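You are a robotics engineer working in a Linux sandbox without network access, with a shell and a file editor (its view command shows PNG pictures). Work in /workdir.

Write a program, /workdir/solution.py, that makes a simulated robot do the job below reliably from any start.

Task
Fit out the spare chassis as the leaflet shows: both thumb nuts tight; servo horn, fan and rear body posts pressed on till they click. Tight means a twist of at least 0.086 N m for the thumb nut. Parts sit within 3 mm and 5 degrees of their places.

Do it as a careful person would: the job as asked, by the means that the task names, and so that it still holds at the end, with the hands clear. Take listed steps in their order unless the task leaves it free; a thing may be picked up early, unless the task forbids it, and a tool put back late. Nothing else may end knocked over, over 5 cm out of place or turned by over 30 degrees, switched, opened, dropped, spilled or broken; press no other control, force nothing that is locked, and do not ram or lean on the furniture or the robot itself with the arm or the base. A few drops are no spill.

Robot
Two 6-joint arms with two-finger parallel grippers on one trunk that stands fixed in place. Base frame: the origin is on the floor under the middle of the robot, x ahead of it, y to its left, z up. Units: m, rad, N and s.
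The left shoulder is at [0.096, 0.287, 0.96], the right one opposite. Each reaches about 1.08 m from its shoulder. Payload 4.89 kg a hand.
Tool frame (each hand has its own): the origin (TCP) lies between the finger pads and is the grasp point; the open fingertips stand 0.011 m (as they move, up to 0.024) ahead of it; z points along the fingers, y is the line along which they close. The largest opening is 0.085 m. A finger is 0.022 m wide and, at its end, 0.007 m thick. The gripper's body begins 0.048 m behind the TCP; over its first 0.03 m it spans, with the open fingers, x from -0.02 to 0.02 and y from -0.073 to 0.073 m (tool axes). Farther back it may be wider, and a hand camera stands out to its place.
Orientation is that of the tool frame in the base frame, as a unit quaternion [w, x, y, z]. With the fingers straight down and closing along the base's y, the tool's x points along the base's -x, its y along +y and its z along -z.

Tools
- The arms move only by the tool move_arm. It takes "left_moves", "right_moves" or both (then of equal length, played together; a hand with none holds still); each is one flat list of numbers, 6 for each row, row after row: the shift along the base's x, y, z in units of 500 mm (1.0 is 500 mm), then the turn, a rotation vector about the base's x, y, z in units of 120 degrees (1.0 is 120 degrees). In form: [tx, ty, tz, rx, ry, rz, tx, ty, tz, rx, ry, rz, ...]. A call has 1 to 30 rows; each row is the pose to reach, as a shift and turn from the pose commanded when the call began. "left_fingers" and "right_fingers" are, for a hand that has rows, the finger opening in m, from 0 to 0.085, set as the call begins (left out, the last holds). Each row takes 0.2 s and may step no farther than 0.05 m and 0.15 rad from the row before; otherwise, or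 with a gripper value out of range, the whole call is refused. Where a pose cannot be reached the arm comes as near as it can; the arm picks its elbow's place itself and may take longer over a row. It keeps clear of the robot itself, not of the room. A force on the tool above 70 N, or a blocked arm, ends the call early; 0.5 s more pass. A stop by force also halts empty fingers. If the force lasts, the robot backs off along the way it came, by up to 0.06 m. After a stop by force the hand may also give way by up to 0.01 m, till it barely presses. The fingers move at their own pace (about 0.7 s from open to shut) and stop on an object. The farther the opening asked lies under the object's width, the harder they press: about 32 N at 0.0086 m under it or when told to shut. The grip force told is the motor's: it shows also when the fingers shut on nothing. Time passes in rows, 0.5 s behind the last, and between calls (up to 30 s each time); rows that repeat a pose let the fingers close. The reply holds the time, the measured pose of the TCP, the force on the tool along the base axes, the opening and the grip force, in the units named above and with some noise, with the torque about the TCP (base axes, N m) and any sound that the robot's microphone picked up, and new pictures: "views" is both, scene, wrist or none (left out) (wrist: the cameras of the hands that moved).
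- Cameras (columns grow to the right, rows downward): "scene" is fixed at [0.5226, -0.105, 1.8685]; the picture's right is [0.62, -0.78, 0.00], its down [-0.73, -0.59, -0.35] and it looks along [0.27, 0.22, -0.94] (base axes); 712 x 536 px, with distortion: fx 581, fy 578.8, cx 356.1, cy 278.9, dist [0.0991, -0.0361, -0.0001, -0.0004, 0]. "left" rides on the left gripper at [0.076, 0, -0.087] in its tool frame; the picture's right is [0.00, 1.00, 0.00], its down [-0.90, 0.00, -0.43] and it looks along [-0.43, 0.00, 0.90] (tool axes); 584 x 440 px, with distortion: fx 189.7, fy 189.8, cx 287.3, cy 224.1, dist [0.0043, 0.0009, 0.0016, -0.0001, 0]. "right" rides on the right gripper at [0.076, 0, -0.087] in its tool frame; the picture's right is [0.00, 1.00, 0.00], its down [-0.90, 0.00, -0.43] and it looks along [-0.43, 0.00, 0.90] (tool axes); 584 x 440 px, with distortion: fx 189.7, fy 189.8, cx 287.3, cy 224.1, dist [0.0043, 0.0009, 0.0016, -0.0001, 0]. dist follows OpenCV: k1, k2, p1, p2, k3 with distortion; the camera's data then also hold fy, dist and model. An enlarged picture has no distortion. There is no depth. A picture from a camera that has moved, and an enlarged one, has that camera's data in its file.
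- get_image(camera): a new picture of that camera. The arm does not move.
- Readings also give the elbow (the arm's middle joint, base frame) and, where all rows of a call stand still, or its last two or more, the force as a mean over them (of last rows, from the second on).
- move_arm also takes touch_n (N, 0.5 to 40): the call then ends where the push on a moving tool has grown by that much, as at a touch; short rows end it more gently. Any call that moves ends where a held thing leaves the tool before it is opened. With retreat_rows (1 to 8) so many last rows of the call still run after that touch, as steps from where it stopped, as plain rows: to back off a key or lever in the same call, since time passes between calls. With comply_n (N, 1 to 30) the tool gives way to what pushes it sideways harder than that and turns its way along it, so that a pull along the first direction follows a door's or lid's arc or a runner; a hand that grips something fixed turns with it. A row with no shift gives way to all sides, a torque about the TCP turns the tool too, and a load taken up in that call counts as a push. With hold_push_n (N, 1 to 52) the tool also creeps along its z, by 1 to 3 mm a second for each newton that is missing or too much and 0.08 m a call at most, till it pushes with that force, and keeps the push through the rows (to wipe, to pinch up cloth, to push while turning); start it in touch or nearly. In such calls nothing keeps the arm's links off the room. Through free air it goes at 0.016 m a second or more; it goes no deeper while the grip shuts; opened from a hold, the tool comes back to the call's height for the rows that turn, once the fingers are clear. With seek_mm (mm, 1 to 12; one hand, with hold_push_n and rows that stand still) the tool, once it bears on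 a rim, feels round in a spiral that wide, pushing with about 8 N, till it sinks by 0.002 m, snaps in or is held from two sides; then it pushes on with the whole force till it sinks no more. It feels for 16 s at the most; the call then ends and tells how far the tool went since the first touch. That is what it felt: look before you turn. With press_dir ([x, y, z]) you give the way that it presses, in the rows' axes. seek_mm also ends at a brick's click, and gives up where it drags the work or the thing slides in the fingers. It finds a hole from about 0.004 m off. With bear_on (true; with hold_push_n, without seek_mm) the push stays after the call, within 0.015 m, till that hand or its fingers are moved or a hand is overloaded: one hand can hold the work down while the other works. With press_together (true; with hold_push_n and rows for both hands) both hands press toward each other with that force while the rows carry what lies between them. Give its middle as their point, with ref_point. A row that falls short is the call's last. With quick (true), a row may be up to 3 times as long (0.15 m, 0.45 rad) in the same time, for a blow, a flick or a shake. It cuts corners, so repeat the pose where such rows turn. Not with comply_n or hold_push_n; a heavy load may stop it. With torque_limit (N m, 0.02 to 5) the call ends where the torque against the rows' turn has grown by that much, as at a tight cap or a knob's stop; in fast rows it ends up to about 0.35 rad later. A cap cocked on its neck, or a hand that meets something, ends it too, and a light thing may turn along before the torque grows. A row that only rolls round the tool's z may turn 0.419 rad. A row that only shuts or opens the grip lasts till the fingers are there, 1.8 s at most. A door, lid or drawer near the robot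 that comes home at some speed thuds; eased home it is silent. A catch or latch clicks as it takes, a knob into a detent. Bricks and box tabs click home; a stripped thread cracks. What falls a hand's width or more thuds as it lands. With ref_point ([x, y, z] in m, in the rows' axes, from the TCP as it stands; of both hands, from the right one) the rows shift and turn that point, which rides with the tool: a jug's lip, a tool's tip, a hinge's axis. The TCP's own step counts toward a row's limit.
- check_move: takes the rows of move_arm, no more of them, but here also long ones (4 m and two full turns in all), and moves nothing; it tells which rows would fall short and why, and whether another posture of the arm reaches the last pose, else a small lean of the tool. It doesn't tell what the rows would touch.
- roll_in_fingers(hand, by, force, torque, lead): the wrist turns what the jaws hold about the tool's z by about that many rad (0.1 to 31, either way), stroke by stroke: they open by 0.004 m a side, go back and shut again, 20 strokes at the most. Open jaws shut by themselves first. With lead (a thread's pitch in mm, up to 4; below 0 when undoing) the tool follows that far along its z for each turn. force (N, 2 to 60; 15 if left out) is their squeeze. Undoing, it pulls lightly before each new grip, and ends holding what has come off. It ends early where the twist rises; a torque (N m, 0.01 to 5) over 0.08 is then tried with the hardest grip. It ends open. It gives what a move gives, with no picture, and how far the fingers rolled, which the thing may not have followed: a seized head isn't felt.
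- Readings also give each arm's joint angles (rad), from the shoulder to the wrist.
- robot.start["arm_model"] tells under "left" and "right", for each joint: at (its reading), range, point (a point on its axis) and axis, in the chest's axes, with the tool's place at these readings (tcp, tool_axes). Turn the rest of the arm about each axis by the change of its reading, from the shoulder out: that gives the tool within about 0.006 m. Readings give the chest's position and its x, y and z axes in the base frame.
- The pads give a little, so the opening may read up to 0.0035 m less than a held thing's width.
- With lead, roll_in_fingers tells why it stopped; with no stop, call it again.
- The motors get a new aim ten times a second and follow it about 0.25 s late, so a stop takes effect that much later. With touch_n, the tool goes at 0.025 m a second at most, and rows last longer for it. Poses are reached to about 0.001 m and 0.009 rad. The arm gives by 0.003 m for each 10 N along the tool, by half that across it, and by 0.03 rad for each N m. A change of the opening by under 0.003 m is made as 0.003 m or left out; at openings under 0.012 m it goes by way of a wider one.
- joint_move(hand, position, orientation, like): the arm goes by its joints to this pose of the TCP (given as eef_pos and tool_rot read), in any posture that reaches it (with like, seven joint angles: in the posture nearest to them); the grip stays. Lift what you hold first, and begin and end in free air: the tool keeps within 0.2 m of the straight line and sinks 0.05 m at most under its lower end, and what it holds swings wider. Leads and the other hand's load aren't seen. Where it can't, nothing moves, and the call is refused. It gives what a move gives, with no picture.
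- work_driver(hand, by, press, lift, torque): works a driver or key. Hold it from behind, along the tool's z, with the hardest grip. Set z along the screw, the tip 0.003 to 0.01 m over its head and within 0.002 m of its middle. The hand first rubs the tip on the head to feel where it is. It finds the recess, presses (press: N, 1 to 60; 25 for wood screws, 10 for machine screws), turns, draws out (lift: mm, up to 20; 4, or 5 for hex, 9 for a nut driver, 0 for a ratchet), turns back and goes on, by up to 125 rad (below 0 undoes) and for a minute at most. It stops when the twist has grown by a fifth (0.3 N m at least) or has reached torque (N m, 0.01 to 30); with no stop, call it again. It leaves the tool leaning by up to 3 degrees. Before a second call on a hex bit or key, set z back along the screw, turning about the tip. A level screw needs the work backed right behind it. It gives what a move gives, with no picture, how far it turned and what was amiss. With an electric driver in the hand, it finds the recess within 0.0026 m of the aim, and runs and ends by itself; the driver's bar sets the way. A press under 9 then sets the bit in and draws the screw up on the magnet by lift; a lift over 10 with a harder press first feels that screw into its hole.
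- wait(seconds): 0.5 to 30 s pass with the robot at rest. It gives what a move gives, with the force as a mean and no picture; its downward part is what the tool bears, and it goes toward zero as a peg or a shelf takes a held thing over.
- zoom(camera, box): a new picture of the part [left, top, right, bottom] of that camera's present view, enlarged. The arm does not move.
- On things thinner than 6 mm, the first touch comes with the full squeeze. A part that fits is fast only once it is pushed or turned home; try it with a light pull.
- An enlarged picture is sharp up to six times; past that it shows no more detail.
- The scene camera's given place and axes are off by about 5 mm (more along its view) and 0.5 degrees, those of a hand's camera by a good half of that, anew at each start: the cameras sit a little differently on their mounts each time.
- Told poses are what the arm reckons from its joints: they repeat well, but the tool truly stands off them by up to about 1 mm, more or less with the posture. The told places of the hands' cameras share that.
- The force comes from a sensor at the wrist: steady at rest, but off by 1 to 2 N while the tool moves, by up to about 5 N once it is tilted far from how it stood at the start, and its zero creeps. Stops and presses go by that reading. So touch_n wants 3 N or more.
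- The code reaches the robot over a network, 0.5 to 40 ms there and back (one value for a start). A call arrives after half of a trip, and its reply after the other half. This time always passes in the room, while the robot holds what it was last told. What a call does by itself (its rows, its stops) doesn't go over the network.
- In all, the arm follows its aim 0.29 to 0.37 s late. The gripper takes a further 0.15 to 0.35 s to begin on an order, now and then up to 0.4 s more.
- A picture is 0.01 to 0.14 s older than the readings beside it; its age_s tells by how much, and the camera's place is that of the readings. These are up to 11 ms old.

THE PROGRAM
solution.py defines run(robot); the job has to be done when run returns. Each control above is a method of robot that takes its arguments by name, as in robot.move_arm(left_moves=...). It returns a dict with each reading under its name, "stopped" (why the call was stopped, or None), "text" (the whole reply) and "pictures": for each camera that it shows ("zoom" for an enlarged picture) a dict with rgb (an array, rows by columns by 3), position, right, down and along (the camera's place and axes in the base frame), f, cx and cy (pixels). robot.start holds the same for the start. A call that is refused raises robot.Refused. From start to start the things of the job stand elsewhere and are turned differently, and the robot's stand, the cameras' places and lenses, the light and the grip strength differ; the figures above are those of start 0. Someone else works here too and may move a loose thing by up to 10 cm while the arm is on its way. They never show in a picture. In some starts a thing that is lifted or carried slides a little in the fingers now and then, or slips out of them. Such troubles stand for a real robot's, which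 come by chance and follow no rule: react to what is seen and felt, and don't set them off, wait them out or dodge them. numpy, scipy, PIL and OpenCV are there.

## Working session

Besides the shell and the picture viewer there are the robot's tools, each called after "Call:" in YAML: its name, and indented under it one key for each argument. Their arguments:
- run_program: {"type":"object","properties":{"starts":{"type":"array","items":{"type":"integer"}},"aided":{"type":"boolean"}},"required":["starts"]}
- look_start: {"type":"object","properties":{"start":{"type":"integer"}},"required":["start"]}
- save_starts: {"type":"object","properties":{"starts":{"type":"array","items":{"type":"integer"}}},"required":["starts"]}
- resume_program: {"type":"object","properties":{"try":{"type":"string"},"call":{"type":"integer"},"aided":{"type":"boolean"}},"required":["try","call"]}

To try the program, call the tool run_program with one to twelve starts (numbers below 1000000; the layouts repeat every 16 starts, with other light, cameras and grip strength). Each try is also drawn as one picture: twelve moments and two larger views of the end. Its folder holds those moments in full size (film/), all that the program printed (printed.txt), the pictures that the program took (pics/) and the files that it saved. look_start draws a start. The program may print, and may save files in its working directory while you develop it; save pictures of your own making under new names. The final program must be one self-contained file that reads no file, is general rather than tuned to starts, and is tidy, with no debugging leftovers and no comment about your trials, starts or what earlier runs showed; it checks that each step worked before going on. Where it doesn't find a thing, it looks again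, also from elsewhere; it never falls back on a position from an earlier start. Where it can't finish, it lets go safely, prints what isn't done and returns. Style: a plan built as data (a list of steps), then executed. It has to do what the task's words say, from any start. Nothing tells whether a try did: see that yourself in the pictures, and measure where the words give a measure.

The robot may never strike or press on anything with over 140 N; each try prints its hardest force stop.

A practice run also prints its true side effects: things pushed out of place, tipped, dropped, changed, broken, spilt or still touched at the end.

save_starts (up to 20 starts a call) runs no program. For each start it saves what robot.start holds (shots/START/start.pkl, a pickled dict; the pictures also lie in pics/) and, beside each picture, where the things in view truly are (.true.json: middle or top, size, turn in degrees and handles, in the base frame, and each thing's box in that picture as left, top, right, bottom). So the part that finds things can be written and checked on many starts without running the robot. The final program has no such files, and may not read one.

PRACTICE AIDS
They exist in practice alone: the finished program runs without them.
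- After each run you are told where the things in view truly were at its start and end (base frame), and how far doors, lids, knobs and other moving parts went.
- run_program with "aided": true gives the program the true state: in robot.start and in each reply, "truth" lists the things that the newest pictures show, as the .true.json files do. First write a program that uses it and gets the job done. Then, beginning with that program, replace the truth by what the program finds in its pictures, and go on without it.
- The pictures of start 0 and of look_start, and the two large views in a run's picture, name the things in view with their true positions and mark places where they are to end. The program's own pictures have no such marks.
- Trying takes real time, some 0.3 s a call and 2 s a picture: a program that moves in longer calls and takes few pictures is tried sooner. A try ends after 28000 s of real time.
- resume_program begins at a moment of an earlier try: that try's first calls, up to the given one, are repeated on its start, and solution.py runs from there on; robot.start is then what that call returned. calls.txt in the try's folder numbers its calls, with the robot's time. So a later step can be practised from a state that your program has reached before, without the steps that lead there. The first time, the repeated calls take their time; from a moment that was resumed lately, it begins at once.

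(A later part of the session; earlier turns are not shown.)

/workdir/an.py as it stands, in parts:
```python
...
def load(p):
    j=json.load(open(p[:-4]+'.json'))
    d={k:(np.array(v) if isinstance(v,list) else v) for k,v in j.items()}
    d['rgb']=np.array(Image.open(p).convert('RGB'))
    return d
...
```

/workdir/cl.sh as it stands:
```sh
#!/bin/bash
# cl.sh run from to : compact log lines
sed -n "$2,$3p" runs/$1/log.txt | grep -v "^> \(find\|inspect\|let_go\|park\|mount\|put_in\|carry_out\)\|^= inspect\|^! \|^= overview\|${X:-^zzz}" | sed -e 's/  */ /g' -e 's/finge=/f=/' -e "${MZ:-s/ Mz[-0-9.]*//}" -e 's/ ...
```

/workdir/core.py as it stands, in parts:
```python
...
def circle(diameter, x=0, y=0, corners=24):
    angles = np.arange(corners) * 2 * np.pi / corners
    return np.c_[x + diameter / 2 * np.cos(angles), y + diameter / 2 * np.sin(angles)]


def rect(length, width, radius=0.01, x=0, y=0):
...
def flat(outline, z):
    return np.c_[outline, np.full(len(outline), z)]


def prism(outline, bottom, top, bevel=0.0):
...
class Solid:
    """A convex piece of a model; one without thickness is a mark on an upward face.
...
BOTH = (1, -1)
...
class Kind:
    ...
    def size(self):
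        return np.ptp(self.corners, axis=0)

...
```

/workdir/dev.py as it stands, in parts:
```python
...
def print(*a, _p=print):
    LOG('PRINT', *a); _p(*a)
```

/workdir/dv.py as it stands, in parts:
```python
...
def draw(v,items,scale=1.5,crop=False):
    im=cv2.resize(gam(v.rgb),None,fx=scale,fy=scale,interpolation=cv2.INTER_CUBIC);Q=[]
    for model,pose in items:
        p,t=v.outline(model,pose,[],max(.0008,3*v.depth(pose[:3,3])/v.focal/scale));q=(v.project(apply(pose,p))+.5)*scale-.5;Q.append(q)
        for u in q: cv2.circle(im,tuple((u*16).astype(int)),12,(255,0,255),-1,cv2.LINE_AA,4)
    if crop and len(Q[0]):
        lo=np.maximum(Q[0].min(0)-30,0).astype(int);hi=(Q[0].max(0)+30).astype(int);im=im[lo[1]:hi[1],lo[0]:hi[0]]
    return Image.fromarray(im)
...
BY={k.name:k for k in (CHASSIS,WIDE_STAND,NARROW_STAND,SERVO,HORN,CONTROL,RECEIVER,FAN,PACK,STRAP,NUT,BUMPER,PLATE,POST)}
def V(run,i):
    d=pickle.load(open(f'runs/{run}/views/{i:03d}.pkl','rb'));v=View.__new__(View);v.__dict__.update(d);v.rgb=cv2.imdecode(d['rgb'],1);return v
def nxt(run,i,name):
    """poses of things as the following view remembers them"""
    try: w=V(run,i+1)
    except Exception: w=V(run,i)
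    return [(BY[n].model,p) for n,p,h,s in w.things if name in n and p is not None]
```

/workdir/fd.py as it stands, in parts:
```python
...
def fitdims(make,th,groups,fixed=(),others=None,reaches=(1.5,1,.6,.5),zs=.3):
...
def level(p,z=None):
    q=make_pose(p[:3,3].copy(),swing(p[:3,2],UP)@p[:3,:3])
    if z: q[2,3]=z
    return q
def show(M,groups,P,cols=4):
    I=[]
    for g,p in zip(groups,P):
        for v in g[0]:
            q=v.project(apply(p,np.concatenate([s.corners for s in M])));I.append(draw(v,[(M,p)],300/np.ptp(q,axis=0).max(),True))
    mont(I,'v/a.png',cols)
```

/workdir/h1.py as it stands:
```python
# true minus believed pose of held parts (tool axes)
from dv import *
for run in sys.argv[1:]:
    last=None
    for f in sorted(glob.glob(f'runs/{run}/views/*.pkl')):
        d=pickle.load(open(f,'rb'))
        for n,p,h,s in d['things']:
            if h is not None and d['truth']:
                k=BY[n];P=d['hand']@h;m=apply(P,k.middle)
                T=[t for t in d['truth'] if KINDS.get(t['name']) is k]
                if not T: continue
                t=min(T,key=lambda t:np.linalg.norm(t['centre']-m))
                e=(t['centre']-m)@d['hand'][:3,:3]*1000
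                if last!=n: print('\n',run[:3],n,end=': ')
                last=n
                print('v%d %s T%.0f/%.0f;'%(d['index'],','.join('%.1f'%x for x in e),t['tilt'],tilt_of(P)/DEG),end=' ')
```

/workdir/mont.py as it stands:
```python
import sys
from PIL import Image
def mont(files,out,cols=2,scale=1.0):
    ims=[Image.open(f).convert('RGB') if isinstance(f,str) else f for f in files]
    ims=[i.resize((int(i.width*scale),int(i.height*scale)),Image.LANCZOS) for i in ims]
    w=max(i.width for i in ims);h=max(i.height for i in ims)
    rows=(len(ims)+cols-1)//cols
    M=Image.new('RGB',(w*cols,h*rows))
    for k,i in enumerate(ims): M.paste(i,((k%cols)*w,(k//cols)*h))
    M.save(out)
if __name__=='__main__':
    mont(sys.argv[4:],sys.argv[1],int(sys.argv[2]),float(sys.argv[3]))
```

```bash
cd /workdir && ./cl.sh 025_start2 44 62; echo ...; ./cl.sh 025_start2 400 545
```

```text
> overview 0
 #25 63s m8 -> [ 550.3 599.3 1098.9] F[-0.1 -0.7 0. ] w84.8 g0 
 #26 66s m10 f=0.085 -> [ 816. -220.9 1073. ] F[ 0.6 -0.6 0. ] w85.1 g0 
 view 7 zoom 1.6
 #29 71s m10 -> [ 550.4 -498.9 1099.9] F[ 0.7 -0.5 -0.3] w85.1 g0 
 #30 76s m13 f=0.085 -> [ 816.5 151.2 1073.8] F[-0.2 -0.5 -0.3] w84.8 g0 
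 view 8 zoom 1.6
 #33 80s m10 f=0.085 -> [ 816.7 517.9 1073.2] F[-0.4 -0.3 -0.2] w84.8 g0 
 view 9 zoom 1.6
 matches servo [6s]
 matches servo tumbled [35s]
 #36 115s m11 f=0.085 -> [709.6 134.3 920.3] F[ 0.1 -0.2 -0.3] w84.8 g0 
 view 10 zoom 1.7
 #39 118s m4 f=0.085 -> [710.1 41.4 920.2] F[ 0. -0.1 0. ] w84.8 g0 
 view 11 zoom 1.6
...
STATE 4 call 251
 #252 559s m14 f=0.085 -> [ 952.1 -224.4 844.8] L12 F[ 0.5 -0.8 1.1] w85.1 g0 {'heard': 'snap'}
 view 58 zoom 5.6
 #255 563s m5 f=0.085 -> [ 964.7 -312.2 845. ] L12 F[ 0.8 -0.2 0.9] w85.1 g0 {'heard': 'snap'}
 view 59 zoom 5.7
= locate fan [ 973.9 -265.5 740. ] T0.0 y7.9 0.012 -> 0.963 [ 973.9 -264.4 740.1] T0.0 y5.5 
= route fan fan -> right c3.4 lean 8/7 w30/42/38 True 
> pick fan right c3.4 lean 8/7 w30/42/38
 #258 570s m4 f=0.0415 -> [ 971.1 -264.8 819. ] L8 F[ 0.2 -0.3 1. ] w41.7 g0 {'heard': 'snap'}
 view 60 zoom 5.9
 fit pick fan 1.00 d[-0.09 -0. 0.02] r[ 0. -0.11 0.03] -> [ 973.8 -264.4 740.2] T0.1 y5.5
 #261 572s m1 -> [ 970.3 -265. 804.6] L8 F[ 0.5 -0.4 0.5] w41.7 g0 {'heard': 'snap'}
 #262 574s m8 touch=4 -> [ 970.5 -265.4 768.6] L8 F[ 0.5 -0.8 0.8] w41.7 g0 {'heard': 'snap'}
 #263 576s m2 f=0.0205 -> [ 970.5 -265.5 768.6] L8 F[ 0.6 -0.7 0.8] w29.1 g39 {'heard': 'snap'}
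 #264 577s m4 -> [ 970.4 -265.4 784.2] L8 F[ 0.4 -0.4 0.5] w29.1 g39 {'heard': 'snap'}
> line_up right fan fan [0. 0. 0.] T1.3 y-0.0 0.0636
 #265 582s m15 -> [659.3 208. 853.2] L7 F[ 0.6 -0.8 0.9] w29.1 g39 {'heard': 'snap'}
 view 61 zoom 3.2
 held fan 0.84/0.95 d[ 0.52 0.01 -0.89] r[ 0.02 -0.32 -0.03]
 ~chassis 0.75 d[-0.25 0.92 -0.53] r[0.02 0. 0.54] -> [703.9 180.5 739.9] T0.0 y90.6
 fit line_up control 0.75 d[-0.19 0.63 0.03] r[ 0.03 -0.02 0.21] -> [659.3 212. 742.9] T1.1 y90.3
 #268 584s m2 -> [658.9 209.7 798.6] L7 F[ 0.5 -1.1 1.2] w29.1 g39 {'heard': 'snap'}
 view 62 zoom 2.8
 held fan 0.91/0.96 d[-0.17 0.05 -0.09] r[ 0.02 -0.22 0. ]
 ~chassis 0.70 d[0.13 0.48 0.44] r[-0.03 -0.02 -0.2 ] -> [704.1 181. 740.3] T0.0 y90.4
 fit line_up control 0.79 d[-0.24 -1.08 -0.05] r[0.05 0. 0.06] -> [659.3 211.6 743.3] T1.1 y90.2
 #271 587s m1 -> [658.8 209.5 798.9] L7 F[ 0.5 -0.9 0.9] w29.1 g40 {'heard': 'snap'}
> seat right fan fan False
 left 10.0
 #272 589s m4 touch=4.0 -> [659.1 210. 791. ] L7 F[ 0.5 -1.5 2.1] w29.1 g39 TOUCH {'heard': 'snap'}
 #273 590s m4 hold_=10 -> [659.1 210.2 790.6] L7 F[-0.4 -2.1 10.2] w29.1 g39 {'heard': 'snap'}
 #274 592s m4 hold_=16 -> [659.2 210.1 790.4] L7 F[-0.6 -2.3 14.8] w29.1 g39 {'heard': 'snap'}
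 #275 593s m4 hold_=22 -> [659. 210.2 789.8] L7 F[-6. -4. 22.5] w29.1 g39 heard: snap {'heard': 'snap'}
= seat right fan fan False -> True 
 #276 595s m2 f=0.0375 -> [659.8 210.4 789.1] L7 F[ 0.5 -0.6 1. ] w38.1 g0 {'heard': 'snap'}
 #277 596s m3 -> [659.1 209.5 812.9] L6 F[ 0.3 -0.6 0.6] w38.1 g0 {'heard': 'snap'}
 #278 597s m1 -> [658.8 209.4 824.5] L7 F[ 0.5 -0.4 0.7] w38.1 g0 {'heard': 'snap'}
> confirm fan fan 0
 view 63 zoom 4.0
 ~chassis 0.76 d[ 0.03 -0.8 0.06] r[0.02 0.03 0.27] -> [704.1 180.2 740.4] T0.0 y90.6
 fit confirm fan 0.97 d[0.01 1.59 0.2 ] r[ 0.19 -0.03 -0.18] -> [659.1 213.4 761.6] T0.9 y90.5
 #281 604s m19 -> [ 550.4 -498.8 1099.6] F[ 0.1 -0.8 0.9] w38.1 g0 {'heard': 'snap'}
 #282 608s m12 f=0.085 -> [618.9 211.8 867.5] F[-0.4 -0.3 0. ] w85.1 g0 {'heard': 'snap'}
 view 64 zoom 5.6
 #285 611s m3 f=0.085 -> [708.6 212.2 867.6] F[ 0. -0.1 0.1] w85.1 g0 {'heard': 'snap'}
 view 65 zoom 4.1
 ~chassis 0.91 d[ 1.29 -0.81 -0.24] r[-0.04 0. 0.08] -> [705.4 179.4 740.2] T0.0 y90.7
= locate fan [660.3 212.6 761.3] T0.9 y90.6 0.012 -> 0.798 [660.6 212.3 761.3] T0.0 y0.1 [8s]
PRINT At the fan: the fan does not sit in its place.
> recover fan
 #288 624s m3 f=0.085 -> [666. 255.3 867.4] F[ 0. -0.3 -0.2] w85.1 g0 {'heard': 'snap'}
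 view 66 zoom 5.1
 #291 626s m4 f=0.085 -> [666.1 165.5 867.2] F[ 0. -0.1 -0.3] w85.1 g0 {'heard': 'snap'}
 view 67 zoom 4.6
 ~chassis 0.75 d[0.05 0.06 0.07] r[ 0.03 -0.03 0.09] -> [705.4 179.4 740.2] T0.0 y90.8
= locate fan [660.6 212.3 761.3] T0.0 y0.1 0.012 -> 0.795 [660.5 212.3 761.7] T0.0 y0.5 [8s]
= route fan fan -> right c2.1 lean 0/1 w30/42/38 True 
> pick fan right c2.1 lean 0/1 w30/42/38
 #294 640s m13 -> [ 550.1 600.1 1100.6] F[-0.4 -0.1 -0.3] w85.1 g0 {'heard': 'snap'}
 #295 646s m19 f=0.0415 -> [659.9 211.2 842. ] F[ 0.2 -0.5 0.7] w42.0 g0 {'heard': 'snap'}
 view 68 zoom 6.0
 fit pick fan 0.98 d[-1.33 1.49 0.05] r[ 0.15 -0.01 -0.25] -> [659.1 213.8 761.8] T0.1 y90.3
 #298 648s m1 -> [658.7 213.2 826.2] F[ 0.8 -0.6 1.4] w42.0 g0 {'heard': 'snap'}
 #299 650s m8 touch=4 -> [659.1 212.8 790.9] F[ 0.6 -0.6 1.5] w42.0 g0 {'heard': 'snap'}
 #300 652s m2 f=0.0205 -> [659.1 212.8 791. ] F[ 0.4 -1. 1.4] w29.1 g40 {'heard': 'snap'}
 #301 654s m4 -> [659. 212.6 806.3] F[ 0.6 -0.4 -0.1] w29.1 g39 {'heard': 'snap'}
> line_up right fan fan [0. 0. 0.] T1.3 y-0.0 0.0638
 #302 655s m3 -> [660.3 208.1 854.2] L2 F[ 0.6 -0.5 0.2] w29.1 g40 {'heard': 'snap'}
 view 69 zoom 3.4
 held fan 0.89/0.94 d[-0.1 0.02 -0.09] r[ 0.01 -0.3 -0.06]
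 ~chassis 0.75 d[-1.45 1.19 -0.53] r[-0.01 0.03 -0.18] -> [704. 180.6 739.7] T0.0 y90.6
 fit line_up control 0.28 d[ 0.66 -0.65 0. ] r[ 0.01 0.01 -0.32] -> [659.8 210.4 742.7] T1.1 y90.1
 #305 658s m2 -> [659.7 209.5 799.9] L2 F[ 0.7 -0.1 0.9] w29.1 g39 {'heard': 'snap'}
 view 70 zoom 3.1
 held fan 0.91/0.92 d[ 0. 0.03 -0.03] r[ 0.02 -0.27 -0.06]
 ~chassis 0.70 d[ 0.36 -0.04 0.79] r[ 0.01 -0.02 -0.11] -> [704.3 180.6 740.5] T0.0 y90.5
 fit line_up control 0.67 d[ 0.31 -0.2 0.02] r[-0.01 -0. 0.99] -> [660.5 210.2 743.5] T1.1 y91.0
 #308 661s m1 -> [660.2 209.8 799.9] L2 F[ 0.5 -0.4 0.5] w29.1 g39 {'heard': 'snap'}
> seat right fan fan False
 left 9.4
 #309 662s m4 touch=4.0 -> [660.5 210. 796.8] L2 F[ 0.4 -0.3 1.6] w29.1 g39 TOUCH {'heard': 'snap'}
 #310 664s m4 hold_=10 -> [660.5 210.2 796.6] L2 F[ 0.8 -0.5 10. ] w29.1 g39 {'heard': 'snap'}
 #311 665s m4 hold_=16 -> [660.6 210.4 796.5] L2 F[-0.1 -1. 15. ] w29.1 g40 {'heard': 'snap'}
 #312 666s m4 hold_=22 -> [660.8 210.5 796.5] L2 F[-1.7 -2.4 20.4] w29.1 g40 {'heard': 'snap'}
 #313 668s m4 hold_=30 -> [661.1 210.9 796.4] L2 F[-3.1 -3.7 29. ] w29.1 g40 {'heard': 'snap'}
= seat right fan fan False -> False 
 left 5.9
 #314 669s m2 -> [661.1 210.9 796.5] L2 F[ 2.1 0.4 13.3] w29.1 g40 {'heard': 'snap'}
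 #315 670s m1 -> [660.2 210.4 798.2] L2 F[ 0.5 -0.8 0.3] w29.1 g39 {'heard': 'snap'}
PRINT At the fan: the right arm did not arrive (None).
> recover fan
= place_aside right fan -> [660. -70. 740.6] T2.2 y90.0 
> set_down right fan [660. -70. 740.6] T2.2 y90.0 0.0391
 #316 674s m13 -> [659.4 -70.9 800.2] L3 F[ 0.5 -0.5 0.1] w29.1 g39 {'heard': 'snap'}
 view 71 zoom 3.0
 held fan 0.97/0.97 d[ 0.2 -0. -0.06] r[ 0.03 -0.13 -0.03]
 #319 676s m1 -> [659.8 -68.7 791. ] L3 F[ 0.6 -0.1 0.8] w29.1 g39 {'heard': 'snap'}
 #320 677s m9 touch=3 -> [659.7 -68.8 788.8] L3 F[ 0.6 -0.6 2. ] w29.1 g40 TOUCH {'heard': 'snap'}
 #321 679s m2 f=0.0391 -> [659.7 -68.8 788.8] L3 F[ 0.6 -0.9 1.1] w39.2 g0 {'heard': 'snap'}
 #322 680s m3 -> [659.5 -68.8 824.2] L3 F[ 0.4 -0.6 1.3] w38.9 g0 {'heard': 'snap'}
 #323 684s m11 f=0.085 -> [619.9 -66.6 865.8] F[ 0.9 -0.5 0.7] w85.1 g0 {'heard': 'snap'}
 view 72 zoom 5.0
 #326 687s m3 f=0.085 -> [709.6 -66.3 865.5] F[ 0.3 -0.9 1.1] w85.1 g0 {'heard': 'snap'}
 view 73 zoom 3.7
 ~chassis 0.89 d[ 0.21 0.3 -0.55] r[-0.01 0.01 0.24] -> [704.5 180.9 739.9] T0.0 y90.8
 ~wide stand 1.00 d[ 0.17 0.19 -0.08] r[-0. 0. 0.04] -> [820.1 -99.2 740. ] T0.0 y-0.1
= locate fan [660.2 -69.5 759.8] T2.6 y89.8 0.012 -> 0.723 [661.2 -70. 757.9] T0.9 y89.3 [10s]
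= route fan fan -> left c2.9 lean 1/1 w30/42/38 True 
> pick fan left c2.9 lean 1/1 w30/42/38
 #329 702s m13 -> [ 549.6 -500.4 1100. ] F[ 1. -1.1 1.1] w85.1 g0 {'heard': 'snap'}
 #330 707s m18 f=0.0415 -> [660.5 -70.7 837. ] L1 F[ 0.5 -0.1 -0.2] w41.7 g0 {'heard': 'snap'}
 view 74 zoom 6.0
 fit pick fan 0.95 d[ 0.9 -1.11 0.07] r[-0.03 -0.05 0.07] -> [662.1 -71.1 758. ] T0.9 y-0.6
 #333 709s m1 -> [662.3 -71.4 822.1] L1 F[-0.3 -0.3 -0.4] w41.7 g0 {'heard': 'snap'}
 #334 711s m7 touch=4 -> [662.7 -71.5 787.2] L1 F[-0.4 -0.2 -0.1] w41.7 g0 {'heard': 'snap'}
 #335 713s m2 f=0.0205 -> [662.7 -71.5 787.3] L1 F[-0.3 -0.1 0. ] w29.1 g39 {'heard': 'snap'}
 #336 715s m4 -> [662.6 -71.5 801.8] L1 F[-0.5 -0.1 -0.7] w29.1 g39 {'heard': 'snap'}
> line_up left fan fan [0. 0. 0.] T1.3 y-90.0 0.0641
 #337 717s m9 -> [661.6 119.8 853.8] L2 F[-0.4 0. -0.3] w18.5 g0 stopped in row 7 (left hand): the held thing left the tool; the commanded p
PRINT At the fan: the left arm did not arrive (stopped in row 7 (left hand): the held thing left the tool; the commanded pose is now the mea
> recover fan
```

```bash
cd /workdir && X="^ *view" ./cl.sh 025_start16 753 860; MZ="s/F\[.*\] Mz/Mz/" ./cl.sh 025_start16 861 957 | awk '{printf "%s | ", $0} NR%3==0{print ""}' | sed -e 's/ -> \[[^]]*\]//g' -e 's/ {.heard.: .snap.}//g' -e 's/torqu=0.09//g' | cut -c1-200 | tail -22
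```

```text
STATE 7 call 472
 #473 893s m13 f=0.085 -> [774.7 13.6 860.8] F[0.9 0. 0.3] w84.8 g0 {'heard': 'snap'}
 #476 896s m4 f=0.085 -> [771.8 -76.5 861. ] F[ 0.9 -1.1 -0.1] w84.8 g0 {'heard': 'snap'}
 ~chassis 0.82 d[ 0.13 -0.65 0.01] r[0.01 0.02 0.15] -> [714.5 191.6 740. ] T0.0 y-74.7
 ~wide stand 0.86 d[-0.34 -0.33 -0.86] r[-0.01 -0.01 0.33] -> [820.2 -49.6 739.1] T0.0 y0.1
= locate strap [768.9 -34. 755. ] T0.0 y-1.9 0.012 -> 0.838 [768.1 -34.4 759.1] T171.6 y-0.7 [10s]
PRINT At the strap: there is no way to take the strap.
> recover strap
 #479 911s m3 f=0.085 -> [771.6 -76.4 853.5] F[1.5 0.4 0.9] w84.8 g0 {'heard': 'snap'}
 #482 913s m3 f=0.085 -> [772.5 14. 853. ] F[ 0.5 -0.4 0.1] w84.8 g0 {'heard': 'snap'}
 ~chassis 0.82 d[-0.05 -0.13 0.12] r[-0.01 0. 0.02] -> [714.4 191.5 740.1] T0.0 y-74.7
 ~wide stand 0.83 d[0.06 0.06 0.1 ] r[0. 0.02 0.02] -> [820.2 -49.5 739.2] T0.0 y0.1
= locate strap [768.1 -34.4 759.1] T171.6 y-0.7 0.012 -> 0.839 [767.8 -34.2 755.9] T0.0 y-0.9 [12s]
= route strap strap -> left c0.7 lean 0/0 w12/24/20 True 
> pick strap left c0.7 lean 0/0 w12/24/20
 #485 932s m16 -> [ 549.7 -500.4 1100.3] F[0.4 0.3 0.2] w84.8 g0 {'heard': 'snap'}
 #486 938s m18 f=0.024 -> [767.9 -33.3 833.9] F[-0.5 -0.2 -0.1] w23.9 g0 {'heard': 'snap'}
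 fit pick strap 0.68 d[-1.1 -1.04 -0.06] r[ 0.02 0.05 -0.05] -> [766.7 -35.3 755.9] T0.1 y-1.0
 #489 940s m1 -> [767. -34.6 819.1] F[ 0.1 -0.2 0.8] w23.9 g0 {'heard': 'snap'}
 #490 942s m7 touch=4 -> [767.2 -35.6 784.8] F[ 0.8 -0.1 0.9] w23.9 g0 {'heard': 'snap'}
 #491 944s m2 f=0.003 -> [767.1 -35.3 784.6] F[ 0.6 -0.2 0.6] w12.1 g26 {'heard': 'snap'}
 #492 946s m4 -> [767.5 -35.2 799.5] F[0.4 0.1 0.2] w12.1 g26 {'heard': 'snap'}
> line_up left strap strap [0. 0. 0.] T0.0 y-0.0 0.0588
 #493 949s m13 -> [669.8 178.7 853.8] F[-0.1 0.5 0.1] w12.1 g26 {'heard': 'snap'}
 held strap 0.68/0.80 d[0.86 0.12 2.31] r[ 0.02 -2.86 -0.17]
 ~chassis 0.83 d[-0.84 -1.3 -0.41] r[ 0. -0.01 -0.2 ] -> [713.6 190.2 739.7] T0.0 y-74.9
 #496 952s m1 -> [669.5 174.8 815.5] L3 F[-0.3 0. 0.6] w12.1 g26 {'heard': 'snap'}
 held strap 0.75/0.77 d[ 0.05 -0. -0.07] r[ 0.03 -0.1 0.15]
 ~chassis 0.90 d[-0.08 -0.12 -0.08] r[ 0. -0.01 0.02] -> [713.5 190.1 739.7] T0.0 y-74.9
 #499 955s m1 -> [669.6 175.4 815.3] L3 F[ 0.3 -0.2 0.7] w12.1 g26 {'heard': 'snap'}
> seat left strap strap False
 left 18.6
 #500 957s m7 touch=4.0 -> [669.6 175.1 796.6] L3 F[-0.3 -0.4 4.1] w12.1 g27 {'heard': 'snap'}
 left -0.1
= seat left strap strap False -> True 
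 #501 959s m2 f=0.02 -> [669.6 175.2 794.5] L3 F[-0.2 0. 1.5] w20.0 g0 {'heard': 'snap'}
 #502 960s m3 -> [669.1 175. 829.7] L3 F[-0.1 0.4 0.2] w20.0 g0 {'heard': 'snap'}
> confirm strap strap 0
 ~chassis 0.90 d[ 0.15 0.27 -0.01] r[-0.01 0.02 0.04] -> [713.6 190.4 739.6] T0.0 y-74.8
 fit confirm strap 0.71 d[-0.14 -0.76 -0.1 ] r[-0.12 0.07 -0.17] -> [668.9 177.5 765.6] T1.0 y-75.1
STATE 8 call 504
 #505 965s m8 f=0.085 -> [821. -32.7 863. ] F[0. 0.4 0.1] w85.1 g0 {'heard': 'snap'}
 #508 968s m4 f=0.085 -> [ 779. -112.4 862.9] F[0.5 0.9 0.2] w85.1 g0 {'heard': 'snap'}
 ~wide stand 0.78 d[-0.62 -1.1 0.52] r[ 0.01 -0. -0.12] -> [819.6 -50.6 739.8] T0.0 y0.0
= locate nut [796. -69.6 758. ] T0.0 y-27.7 0.012 -> 0.95 [797.5 -70.7 754. ] T0.0 y-18.7 
= route nut front nut -> left c0.6 lean 0/0 w16/28/24 True [5s]
> pick nut left c0.6 lean 0/0 w16/28/24
 #511 977s m5 f=0.028 -> [797.4 -70.4 828.4] F[-0.1 -0.2 1. ] w28.4 g0 {'heard': 'snap'}
 fit pick nut 0.85 d[ 0.07 0.09 -0.01] r[ 0. -0.03 0.15] -> [797.6 -70.6 754. ] T0.0 y-18.6
 #514 979s m1 -> [797.5 -70.6 812.8] F[-0.1 0.5 0.9] w28.4 g0 {'heard': 'snap'}
 #515 981s m7 touch=4 -> [797.5 -70.5 777.2] F[-0.1 0.8 1.1] w28.4 g0 {'heard': 'snap'}
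 #516 983s m2 f=0.007 -> [797.5 -70.5 777.2] F[0.4 0.8 0.8] w15.7 g29 {'heard': 'snap'}
 #517 984s m4 -> [797.4 -70.5 792.7] F[ 0.5 -0.5 0.6] w15.7 g29 {'heard': 'snap'}
> line_up left nut front nut [0. 0. 0.] T0.0 y-15.0 0.0568
 #518 987s m10 -> [647.1 256.7 848. ] F[ 0.8 0.5 -0.2] w15.7 g29 {'heard': 'snap'}
 held nut 0.45/0.88 d[-2.06 0.02 1.13] r[-0. -7.46 -0. ]
 ~chassis 0.90 d[ 0.08 -0.52 0.22] r[ 0.02 -0.01 0.02] -> [713.7 189.8 739.9] T0.0 y-74.8
 #521 990s m2 -> [647.7 254.6 809.6] L8 F[0.9 0.4 1. ] w15.7 g29 {'heard': 'snap'}
 held nut 0.79/0.80 d[0.02 0.03 0. ] r[-0. -0. 0.]
 ~chassis 0.87 d[ 0.08 -0.05 0.11] r[-0.01 -0.02 0.03] -> [713.8 189.8 740. ] T0.0 y-74.8
 #524 992s m1 -> [648. 255. 809.7] L8 F[0.7 0.1 0.9] w15.7 g29 {'heard': 'snap'}
> seat left nut front nut False
 left 16.9
 #525 994s m7 touch=4.0 -> [648.6 254.4 799.9] L8 F[-0.3 -1.8 0.4] w15.7 g29 TOUCH {'heard': 'snap'}
 left 7.1
 #526 996s m4 touch=9 -> [648.3 254.2 795.6] L8 F[ 0.6 0.9 -0.1] w15.7 g30 TOUCH {'heard': 'snap'}
 left 2.8
= seat left nut front nut False -> True 
 #527 997s m2 f=0.024 -> [648. 255.1 795.7] L8 F[ 0.4 -0.2 1.6] w24.8 g0 {'heard': 'snap'}
 #528 999s m3 -> [647.9 254.9 830.9] L8 F[ 0.2 -0.5 0.2] w24.8 g0 {'heard': 'snap'}
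> confirm nut front nut 0.005
 ~chassis 0.93 d[-0.24 0.1 0.01] r[-0. -0. -0.07] -> [713.6 189.9 740. ] T0.0 y-74.8
 fit confirm nut 0.82 d[-0.44 0.99 0.01] r[-0. -0.01 0.05] -> [647.5 256.5 773.5] T1.0 y-71.6
> tighten nut front nut
> reach_for_nut front nut
 #531 1001s m1 -> [647.8 255.2 841.5] L8 F[ 0.2 -0.8 0.6] w24.8 g0 {'heard': 'snap'}
 #564 1064s m5 f=0.022 Mz0.00 w22.0 g0 |  #565 1066s m5  f=0.012 Mz0.00 w16.0 g17 |  #566 1068s m5 f=0.022 Mz0.00 w22.0 g0 | 
 #567 1070s m5  f=0.012 Mz0.02 w15.7 g17 |  #568 1072s m5 f=0.022 Mz0.00 w22.0 g0 |  #569 1074s m5  f=0.012 Mz0.02 w16.0 g18 | 
 #570 1076s m5 f=0.022 Mz0.00 w22.0 g0 |  #571 1078s m5  f=0.012 Mz0.01 w16.0 g18 |  #572 1080s m5 f=0.022 Mz0.00 w22.0 g0 | 
 #573 1083s m5  f=0.012 Mz0.02 w15.7 g17 |  #574 1085s m5 f=0.022 Mz0.00 w22.0 g0 |  #575 1088s m5  f=0.012 Mz-0.01 w15.7 g17 | 
 #576 1091s m5 f=0.022 Mz0.00 w22.0 g0 |  #577 1093s m5  f=0.012 Mz0.00 w16.0 g18 |  #578 1095s m5 f=0.022 Mz0.00 w22.0 g0 | 
 #579 1097s m5  f=0.012 Mz0.01 w16.0 g17 |  #580 1099s m5 f=0.022 Mz0.00 w22.0 g0 |  #581 1101s m5  f=0.012 Mz0.01 w15.7 g17 | 
 #582 1103s m5 f=0.022 Mz0.00 w22.0 g0 |  #583 1105s m5  f=0.012 Mz0.01 w15.7 g17 |  #584 1108s m5 f=0.022 Mz0.00 w22.0 g0 | 
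 #585 1109s m5  f=0.012 Mz0.02 w16.0 g18 |  #586 1111s m5 f=0.022 Mz0.01 w22.0 g0 |  view 119 zoom 2.7 | 
 ~chassis 0.85 d[-0.56 -0.23 0.06] r[ 0. -0. 0.23] T0.0 y-74.5 |  #589 1114s m5  f=0.012 Mz0.02 w16.0 g18 |  #590 1117s m5 f=0.022 Mz0.00 w22.0 g0 | 
 #591 1119s m5  f=0.012 Mz0.01 w15.7 g18 |  #592 1121s m5 f=0.022 Mz0.00 w22.0 g0 |  #593 1123s m5  f=0.012 Mz0.01 w15.7 g18 | 
 #594 1125s m5 f=0.022 Mz0.00 w22.0 g0 |  #595 1127s m5  f=0.012 Mz0.01 w16.0 g18 |  #596 1129s m5 f=0.022 Mz0.00 w22.0 g0 | 
 #597 1131s m5  f=0.012 Mz0.01 w16.0 g17 |  #598 1133s m5 f=0.022 Mz0.01 w22.0 g0 |  #599 1135s m5  f=0.012 Mz0.02 w15.7 g17 | 
 #600 1137s m5 f=0.022 Mz0.00 w22.0 g0 |  #601 1139s m5  f=0.012 Mz0.03 w15.7 g18 |  #602 1141s m5 f=0.022 Mz0.00 w22.0 g0 | 
 #603 1144s m5  f=0.012 Mz0.02 w16.0 g17 |  #604 1146s m5 f=0.022 Mz0.00 w22.0 g0 |  #605 1148s m5  f=0.012 Mz0.02 w16.0 g17 | 
 #606 1149s m5 f=0.022 Mz0.00 w22.0 g0 |  #607 1152s m5  f=0.012 Mz-0.07 w15.7 g17 stopped in row 5 (left hand): the torque grew by the amount asked |  #608 1154s m4 f=0.022 Mz-0.01 w22.0 g0 | 
> firm_stroke left 0.002 |  #609 1155s m2 f=0.0 Mz0.07 w15.7 g37 |  #610 1156s m2 f=0.0 Mz0.08 w15.7 g37 | 
 #611 1158s m2 f=0.0 Mz0.11 w15.7 g37 |  #612 1158s m2 f=0.0 Mz0.10 w15.7 g36 |  #613 1160s m2 f=0.0 Mz0.09 w15.7 g37 | 
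 #614 1161s m2 f=0.0 Mz0.14 w15.7 g36 |  #615 1162s m2 f=0.0 Mz0.14 w15.7 g37 |  #616 1163s m2 f=0.0 Mz0.10 w15.7 g37 | 
 #617 1164s m2 f=0.0 Mz0.14 w15.7 g37 |  #618 1165s m2 f=0.0 Mz0.16 w15.7 g37 | = firm_stroke left 0.002 -> 0.158  | 
 #619 1166s m2 f=0.022 Mz0.00 w21.6 g0 |  #620 1168s m3 Mz0.00 w21.6 g0 | > confirm nut front nut | 
 view 120 zoom 3.9 |  ~chassis 0.89 d[-0.49 -0.12 0.18] r[0.02 0.01 0.15] T0.0 y-74.4 |  fit confirm nut 0.91 d[-0.13 0.21 -0. ] r[-0.02 0. -0.03] T0.8 y-71.2 | 
STATE 9 call 622 | 
```

```bash
cd /workdir && cat > hv.py <<'E'
# hv.py run cols scale idx... : held part as believed before the fit
from dv import *
run=sys.argv[1];I=[]
for a in sys.argv[4:]:
    v=V(run,int(a));it=[(BY[n].model,v.hand@h) for n,p,h,s in v.things if h is not None]
    im=draw(v,it,float(sys.argv[3]),True);s=520/max(im.size);I.append(im.resize((int(im.size[0]*s),int(im.size[1]*s)),Image.LANCZOS))
mont(I,'v/a.png',int(sys.argv[2]))
E
python3 hv.py 025_start16 3 3 27 45 114 108 137 141
```

```text
(no output)
```

View /workdir/v/a.png

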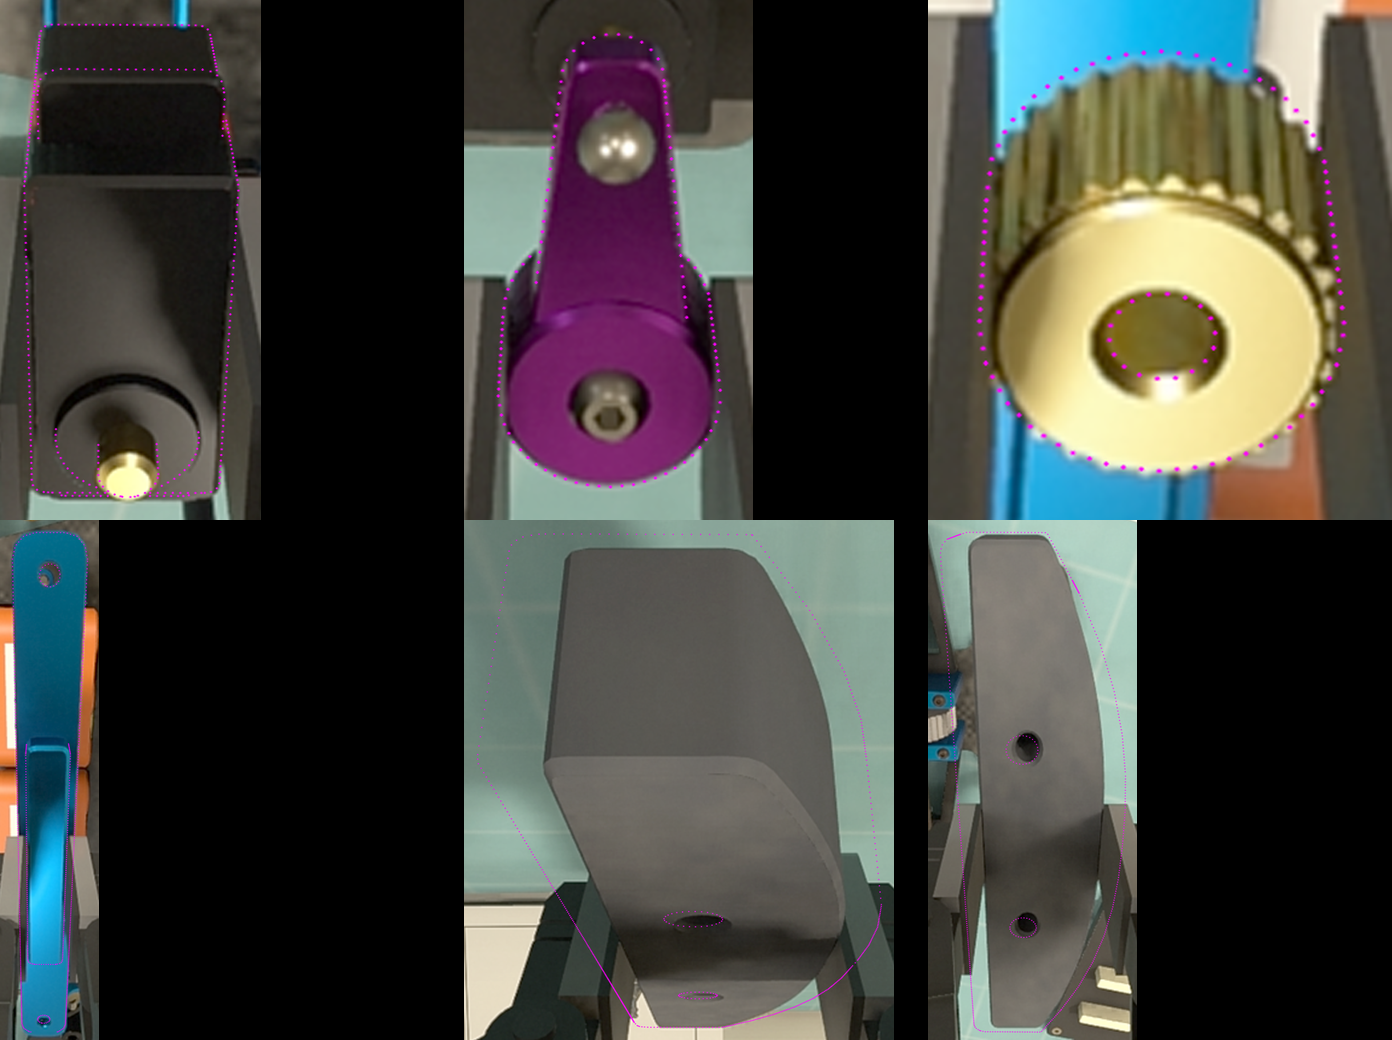

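```bash
cd /workdir
cat fd.py; grep -n "locate\|STATE" runs/025_start16/log.txt | cut -c1-140 | sed -n '1,60p' | grep -n "nut\|strap\|plate\|servo" | tail -16; grep -B7 "locate battery strap\|locate thumb nut" runs/025_start*/log.txt | grep "view" | awk '{print $1,$3}' | tr '\n' ' '
```

```text
"""fits model dimensions to saved views. groups: [(views, pose, level)]"""
from dv import *
from scipy.optimize import least_squares
def ring(v,solid,pose):
    q=v.project(apply(pose,solid.corners));return q[cv2.convexHull(q.astype(np.float32),returnPoints=False)[:,0]]
def sdist(R,P):
    e=np.roll(R,-1,0)-R;n=unit(np.c_[e[:,1],-e[:,0]]);n*=np.sign(((R-R.mean(0))*n).sum(1))[:,None]
    return ((P[:,None]-R)*n).sum(2).max(1)
def fitdims(make,th,groups,fixed=(),others=None,reaches=(1.5,1,.6,.5),zs=.3):
    keys=[k for k in th if k not in fixed];th=dict(th);P=[g[1] for g in groups];th0=dict(th)
    for reach in reaches:
        M=make(**th);obs=[]
        for gi,(vs,_,lv) in enumerate(groups):
            for v in vs:
                oth=[(finger_model(v.width),v.hand)]+(others or [])
                pts,tg=v.outline(M,P[gi],oth,.0006);W=apply(P[gi],pts);n,o,s=v.find_edges(W,tg@P[gi][:3,:3].T,reach*MM)
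                q0=v.project(W);q=v.project(W+n*o[:,None]);ex=[i for i,S in enumerate(M) if S.exact]
                own=np.array(ex)[np.argmin([abs(sdist(ring(v,M[i],P[gi]),q0)) for i in ex],0)]
                for i in ex:
                    m=(own==i)&(s>.05)
                    if m.any(): obs.append((gi,v,i,q[m],np.clip(s[m]/.15,0,1)*v.depth(P[gi][:3,3])/v.focal/MM))
        def un(x):
            t=dict(th);t.update(zip(keys,x));d=x[len(keys):].reshape(-1,6)
            return t,[make_pose(p[:3,3]+a[:3]*MM,turn(a[3:]*DEG)@p[:3,:3]) for p,a in zip(P,d)]
        def res(x):
            t,Q=un(x);M=make(**t);r=[sdist(ring(v,M[i],Q[g]),q)*w for g,v,i,q,w in obs]
            r.append([.05*(t[k]-th0[k]) for k in keys])
            for q,g in zip(Q,groups):
                if g[2]: r.append(np.r_[q[:2,2]/DEG*1.5,(q[2,3]-g[1][2,3])/MM*.3/zs])
            return np.concatenate(r)
        x=least_squares(res,np.r_[[th[k] for k in keys],np.zeros(6*len(P))],loss='cauchy',f_scale=.15,max_nfev=12,diff_step=None,x_scale=1).x
        th,P=un(x)
    print({k:round(float(v),2) for k,v in th.items()},'rms',np.median(abs(res(np.r_[[th[k] for k in keys],np.zeros(6*len(P))]))))
    for p in P: print('  ',(p[:3,3]*1000).round(1),round(tilt_of(p)/DEG,2))
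    return th,P
def level(p,z=None):
    q=make_pose(p[:3,3].copy(),swing(p[:3,2],UP)@p[:3,:3])
    if z: q[2,3]=z
    return q
def show(M,groups,P,cols=4):
    I=[]
    for g,p in zip(groups,P):
        for v in g[0]:
            q=v.project(apply(p,np.concatenate([s.corners for s in M])));I.append(draw(v,[(M,p)],300/np.ptp(q,axis=0).max(),True))
    mont(I,'v/a.png',cols)
26:823:= locate thumb nut  [796.  -69.6 758. ] T0.0 y-27.7  0.012 -> 0.95 [797.5 -70.7 754. ] T0.0 y-18.7 
28:967:= locate thumb nut  [752.9 -69.8 758. ] T0.0 y0.0  0.012 -> 0.964 [753.4 -70.7 754. ] T0.0 y-15.3 
39:1427:= locate bumper plate  [709.5 554.6 740. ] T0.0 y82.1  0.012 -> 1.05 [710.6 555.4 740. ] T0.0 y82.1 
40:1467:= locate bumper plate  [666.8 358.3 765. ] T1.0 y15.8  0.012 -> 0.899 [664.6 357.1 744.3] T2.3 y15.7 
41:1482:= locate bumper plate  [664.6 357.1 744.3] T2.3 y15.7  0.012 -> 0.934 [664.5 357.3 744.4] T2.3 y15.7 
42:1522:= locate bumper plate  [666.8 358.4 764.7] T1.2 y15.6  0.012 -> 0.871 [665.8 356.8 742.8] T3.0 y16.3 
43:1537:= locate bumper plate  [665.8 356.8 742.8] T3.0 y16.3  0.012 -> 0.891 [665.4 357.2 744.1] T2.3 y15.6 
44:1577:= locate bumper plate  [664.1 357.8 764.7] T1.6 y15.1  0.012 -> 0.856 [665.4 357.5 743.8] T2.5 y15.3 
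45:1592:= locate bumper plate  [665.4 357.5 743.8] T2.5 y15.3  0.012 -> 0.851 [665.7 357.6 743. ] T2.7 y15.7 
46:1632:= locate bumper plate  [665.3 357.9 764.9] T2.0 y15.9  0.012 -> 0.873 [664.9 357.3 744.5] T0.0 y15.8 [2s]
47:1647:= locate bumper plate  [664.9 357.3 744.5] T0.0 y15.8  0.012 -> 0.87 [665.1 357.3 743.2] T2.6 y16.1 
48:1687:= locate bumper plate  [666.3 358.2 764.8] T0.9 y15.2  0.012 -> 0.884 [665.1 357.3 743.8] T2.3 y15.4 
49:1702:= locate bumper plate  [665.1 357.3 743.8] T2.3 y15.4  0.012 -> 0.937 [665.1 357.5 744.3] T0.8 y15.0 
50:1742:= locate bumper plate  [663.6 357.8 764.9] T1.3 y15.7  0.012 -> 0.884 [664.5 357.5 744.3] T2.6 y15.6 
51:1757:= locate bumper plate  [664.5 357.5 744.3] T2.6 y15.6  0.012 -> 0.897 [664.6 357.5 743.9] T2.4 y15.8 
52:1797:= locate bumper plate  [666.7 358.7 765. ] T1.5 y15.7  0.012 -> 0.889 [665.2 357.2 744.3] T2.5 y15.5 
runs/025_start16/log.txt- 103 runs/025_start16/log.txt- 104 runs/025_start16/log.txt- 105 runs/025_start16/log.txt- 106 runs/025_start16/log.txt- 111 runs/025_start16/log.txt- 112 runs/025_start16/log.txt- 121 runs/025_start16/log.txt- 122 runs/025_start2/log.txt- 120 runs/025_start2/log.txt- 121 runs/025_start2/log.txt- 126 runs/025_start2/log.txt- 127 runs/025_start2/log.txt- 136 runs/025_start2/log.txt- 137 
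```

```bash
cd /workdir && export OMP_NUM_THREADS=1 && cat > g1.py <<'E'
from fd import *
A,B='025_start16','025_start2'
def G(run,ids,name,near):
    vs=[V(run,i) for i in ids];p=min([q for m,q in nxt(run,ids[-1]-1,name)],key=lambda q:np.linalg.norm(q[:2,3]-near));return (vs,level(p),True)
def nut(d=15.8,H=10.8,b=.6,h=5.4,z0=1.0,z1=1.0,dc=14.6):
    return [Solid('gold',np.r_[prism(circle(dc),0,H,b),prism(circle(d),z0,H-z1)]),Solid('any',flat(circle(h),H))]
gs=[G(A,(111,112,113),'nut',(.797,-.07)),G(A,(121,122,123),'nut',(.753,-.07)),G(B,(126,127,128),'nut',(.798,-.12)),G(B,(136,137,138),'nut',(.767,-.129))]
th,P=fitdims(nut,dict(d=15.8,H=10.8,b=.5,h=5.4,z0=1.,z1=1.,dc=14.6),gs,zs=3,fixed=('b',))
show(nut(**th),gs,P,6)
E
python3 g1.py; python3 - <<'E'
import json
for s in (0,2):
    for t in json.load(open(f'/workdir/shots/{s}/pics/000_scene.true.json'))['things']:
        if 'nut' in t['name'] or 'strap' in t['name']: print(t['name'],t['centre'],t['size'],t['foot_top_z'])
E
```

```text
{'d': 15.93, 'H': 11.08, 'b': 0.5, 'h': 5.98, 'z0': 1.56, 'z1': 1.1, 'dc': 14.6} rms 0.08588168998530926
   [797.5 -70.6 754.2] 0.02
   [753.4 -70.6 754.2] 0.02
   [ 798.1 -119.3  754.1] 0.04
   [ 766.7 -127.9  746.2] 0.04
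battery strap [0.767, -0.035, 0.762] [0.18, 0.018, 0.012] [0.756, 0.768]
thumb nut [0.754, -0.07, 0.76] [0.016, 0.016, 0.011] [0.754, 0.765]
thumb nut [0.798, -0.07, 0.76] [0.016, 0.016, 0.011] [0.754, 0.765]
battery strap [0.82, -0.081, 0.762] [0.18, 0.018, 0.012] [0.756, 0.768]
thumb nut [0.767, -0.129, 0.751] [0.016, 0.016, 0.011] [0.746, 0.757]
thumb nut [0.798, -0.12, 0.76] [0.016, 0.016, 0.011] [0.754, 0.765]
```

View /workdir/v/a.png

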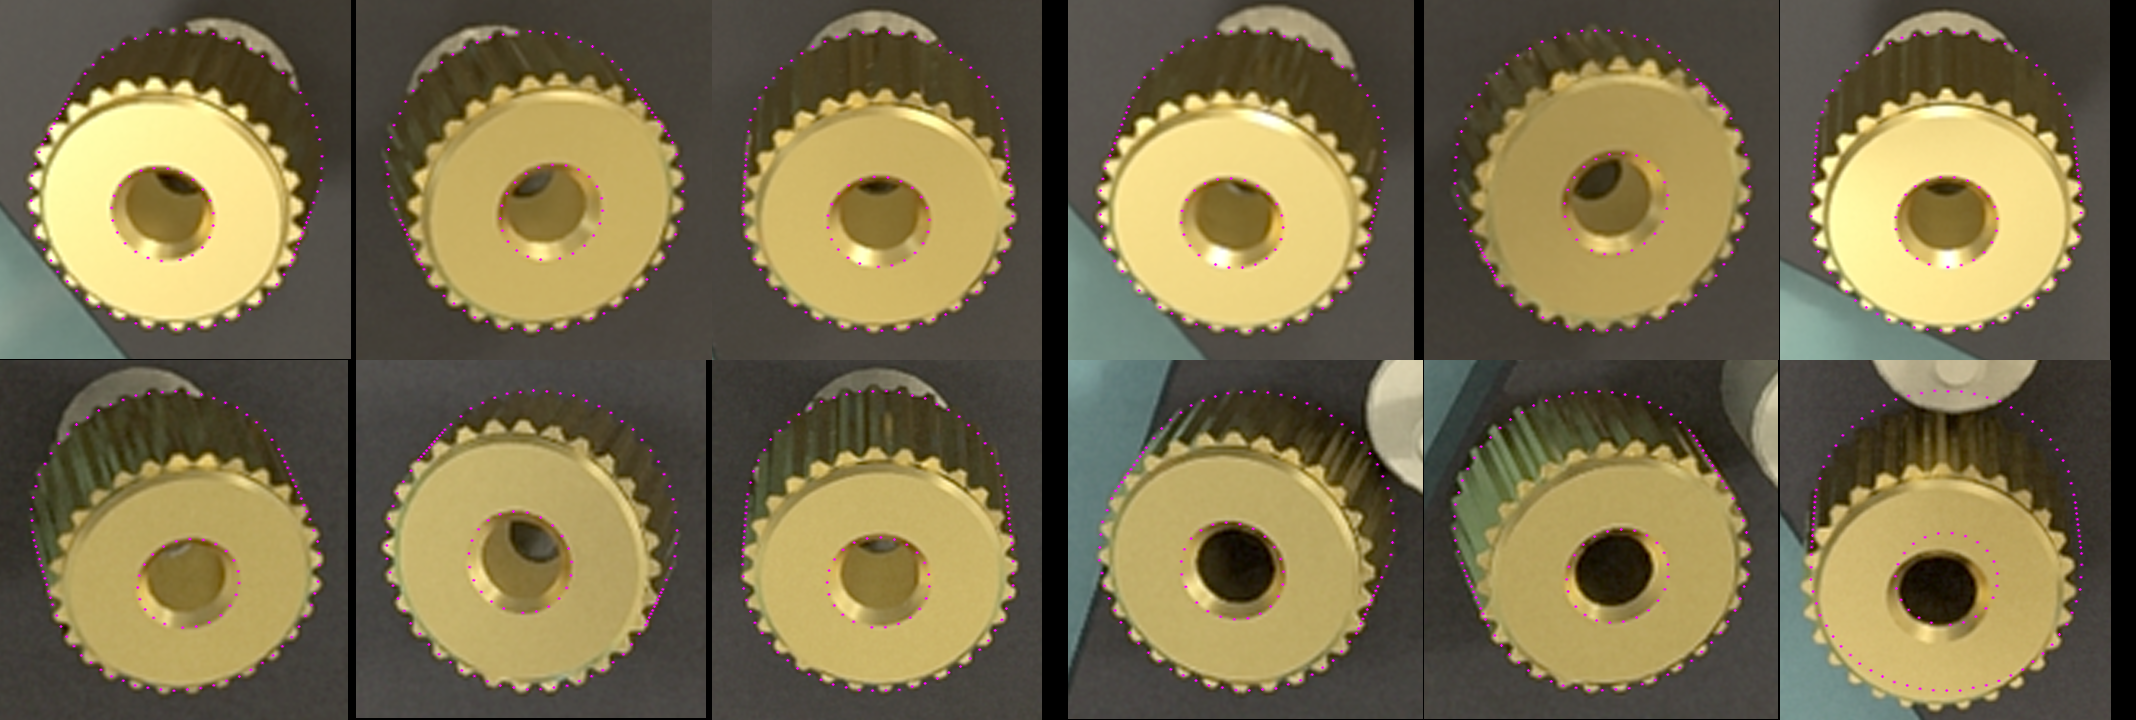

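```bash
cd /workdir && export OMP_NUM_THREADS=1 && cat > g2.py <<'E'
from fd import *
A,B='025_start16','025_start2'
def G(run,ids,name,at):
    vs=[V(run,i) for i in ids];p=[q for n,q,h,s in V(run,at).things if name in n][0];return (vs,level(p),True)
def strap(L=180,W=18,r=5.5,T=2.4,rl=80,rw=12,H=12,h=5,hx=81,b=.9,rr=2):
    return [Solid('blue',prism(rect(L,W,r),0,T,.4))]+[Solid('any',flat(circle(h,hx*s),T)) for s in BOTH]+[Solid('blue',prism(rect(rl,rw,rr),T-b-.2,H,b))]
gs=[G(A,(105,106),'strap',107),G(B,(120,121),'strap',122)]
th,P=fitdims(strap,dict(L=180,W=18,r=5.5,T=2.4,rl=80,rw=12,H=12,h=5,hx=81,b=.9,rr=2),gs,zs=3,fixed=('rr',),reaches=(2.5,1.5,1,.6,.5))
I=[]
for g,p in zip(gs,P):
    for v in g[0]: I.append(draw(v,[(strap(**th),p)],2.2,True).rotate(90,expand=True))
mont(I,'v/a.png',1)
E
python3 g2.py
```

```text
{'L': 181.39, 'W': 17.75, 'r': 4.73, 'T': 3.0, 'rl': 79.66, 'rw': 16.3, 'H': 10.01, 'h': 5.34, 'hx': 81.77, 'b': 2.89, 'rr': 2.0} rms 0.0941935472953086
   [768.3 -34.4 756.2] 4.45
   [821.4 -81.5 755.4] 1.04
```

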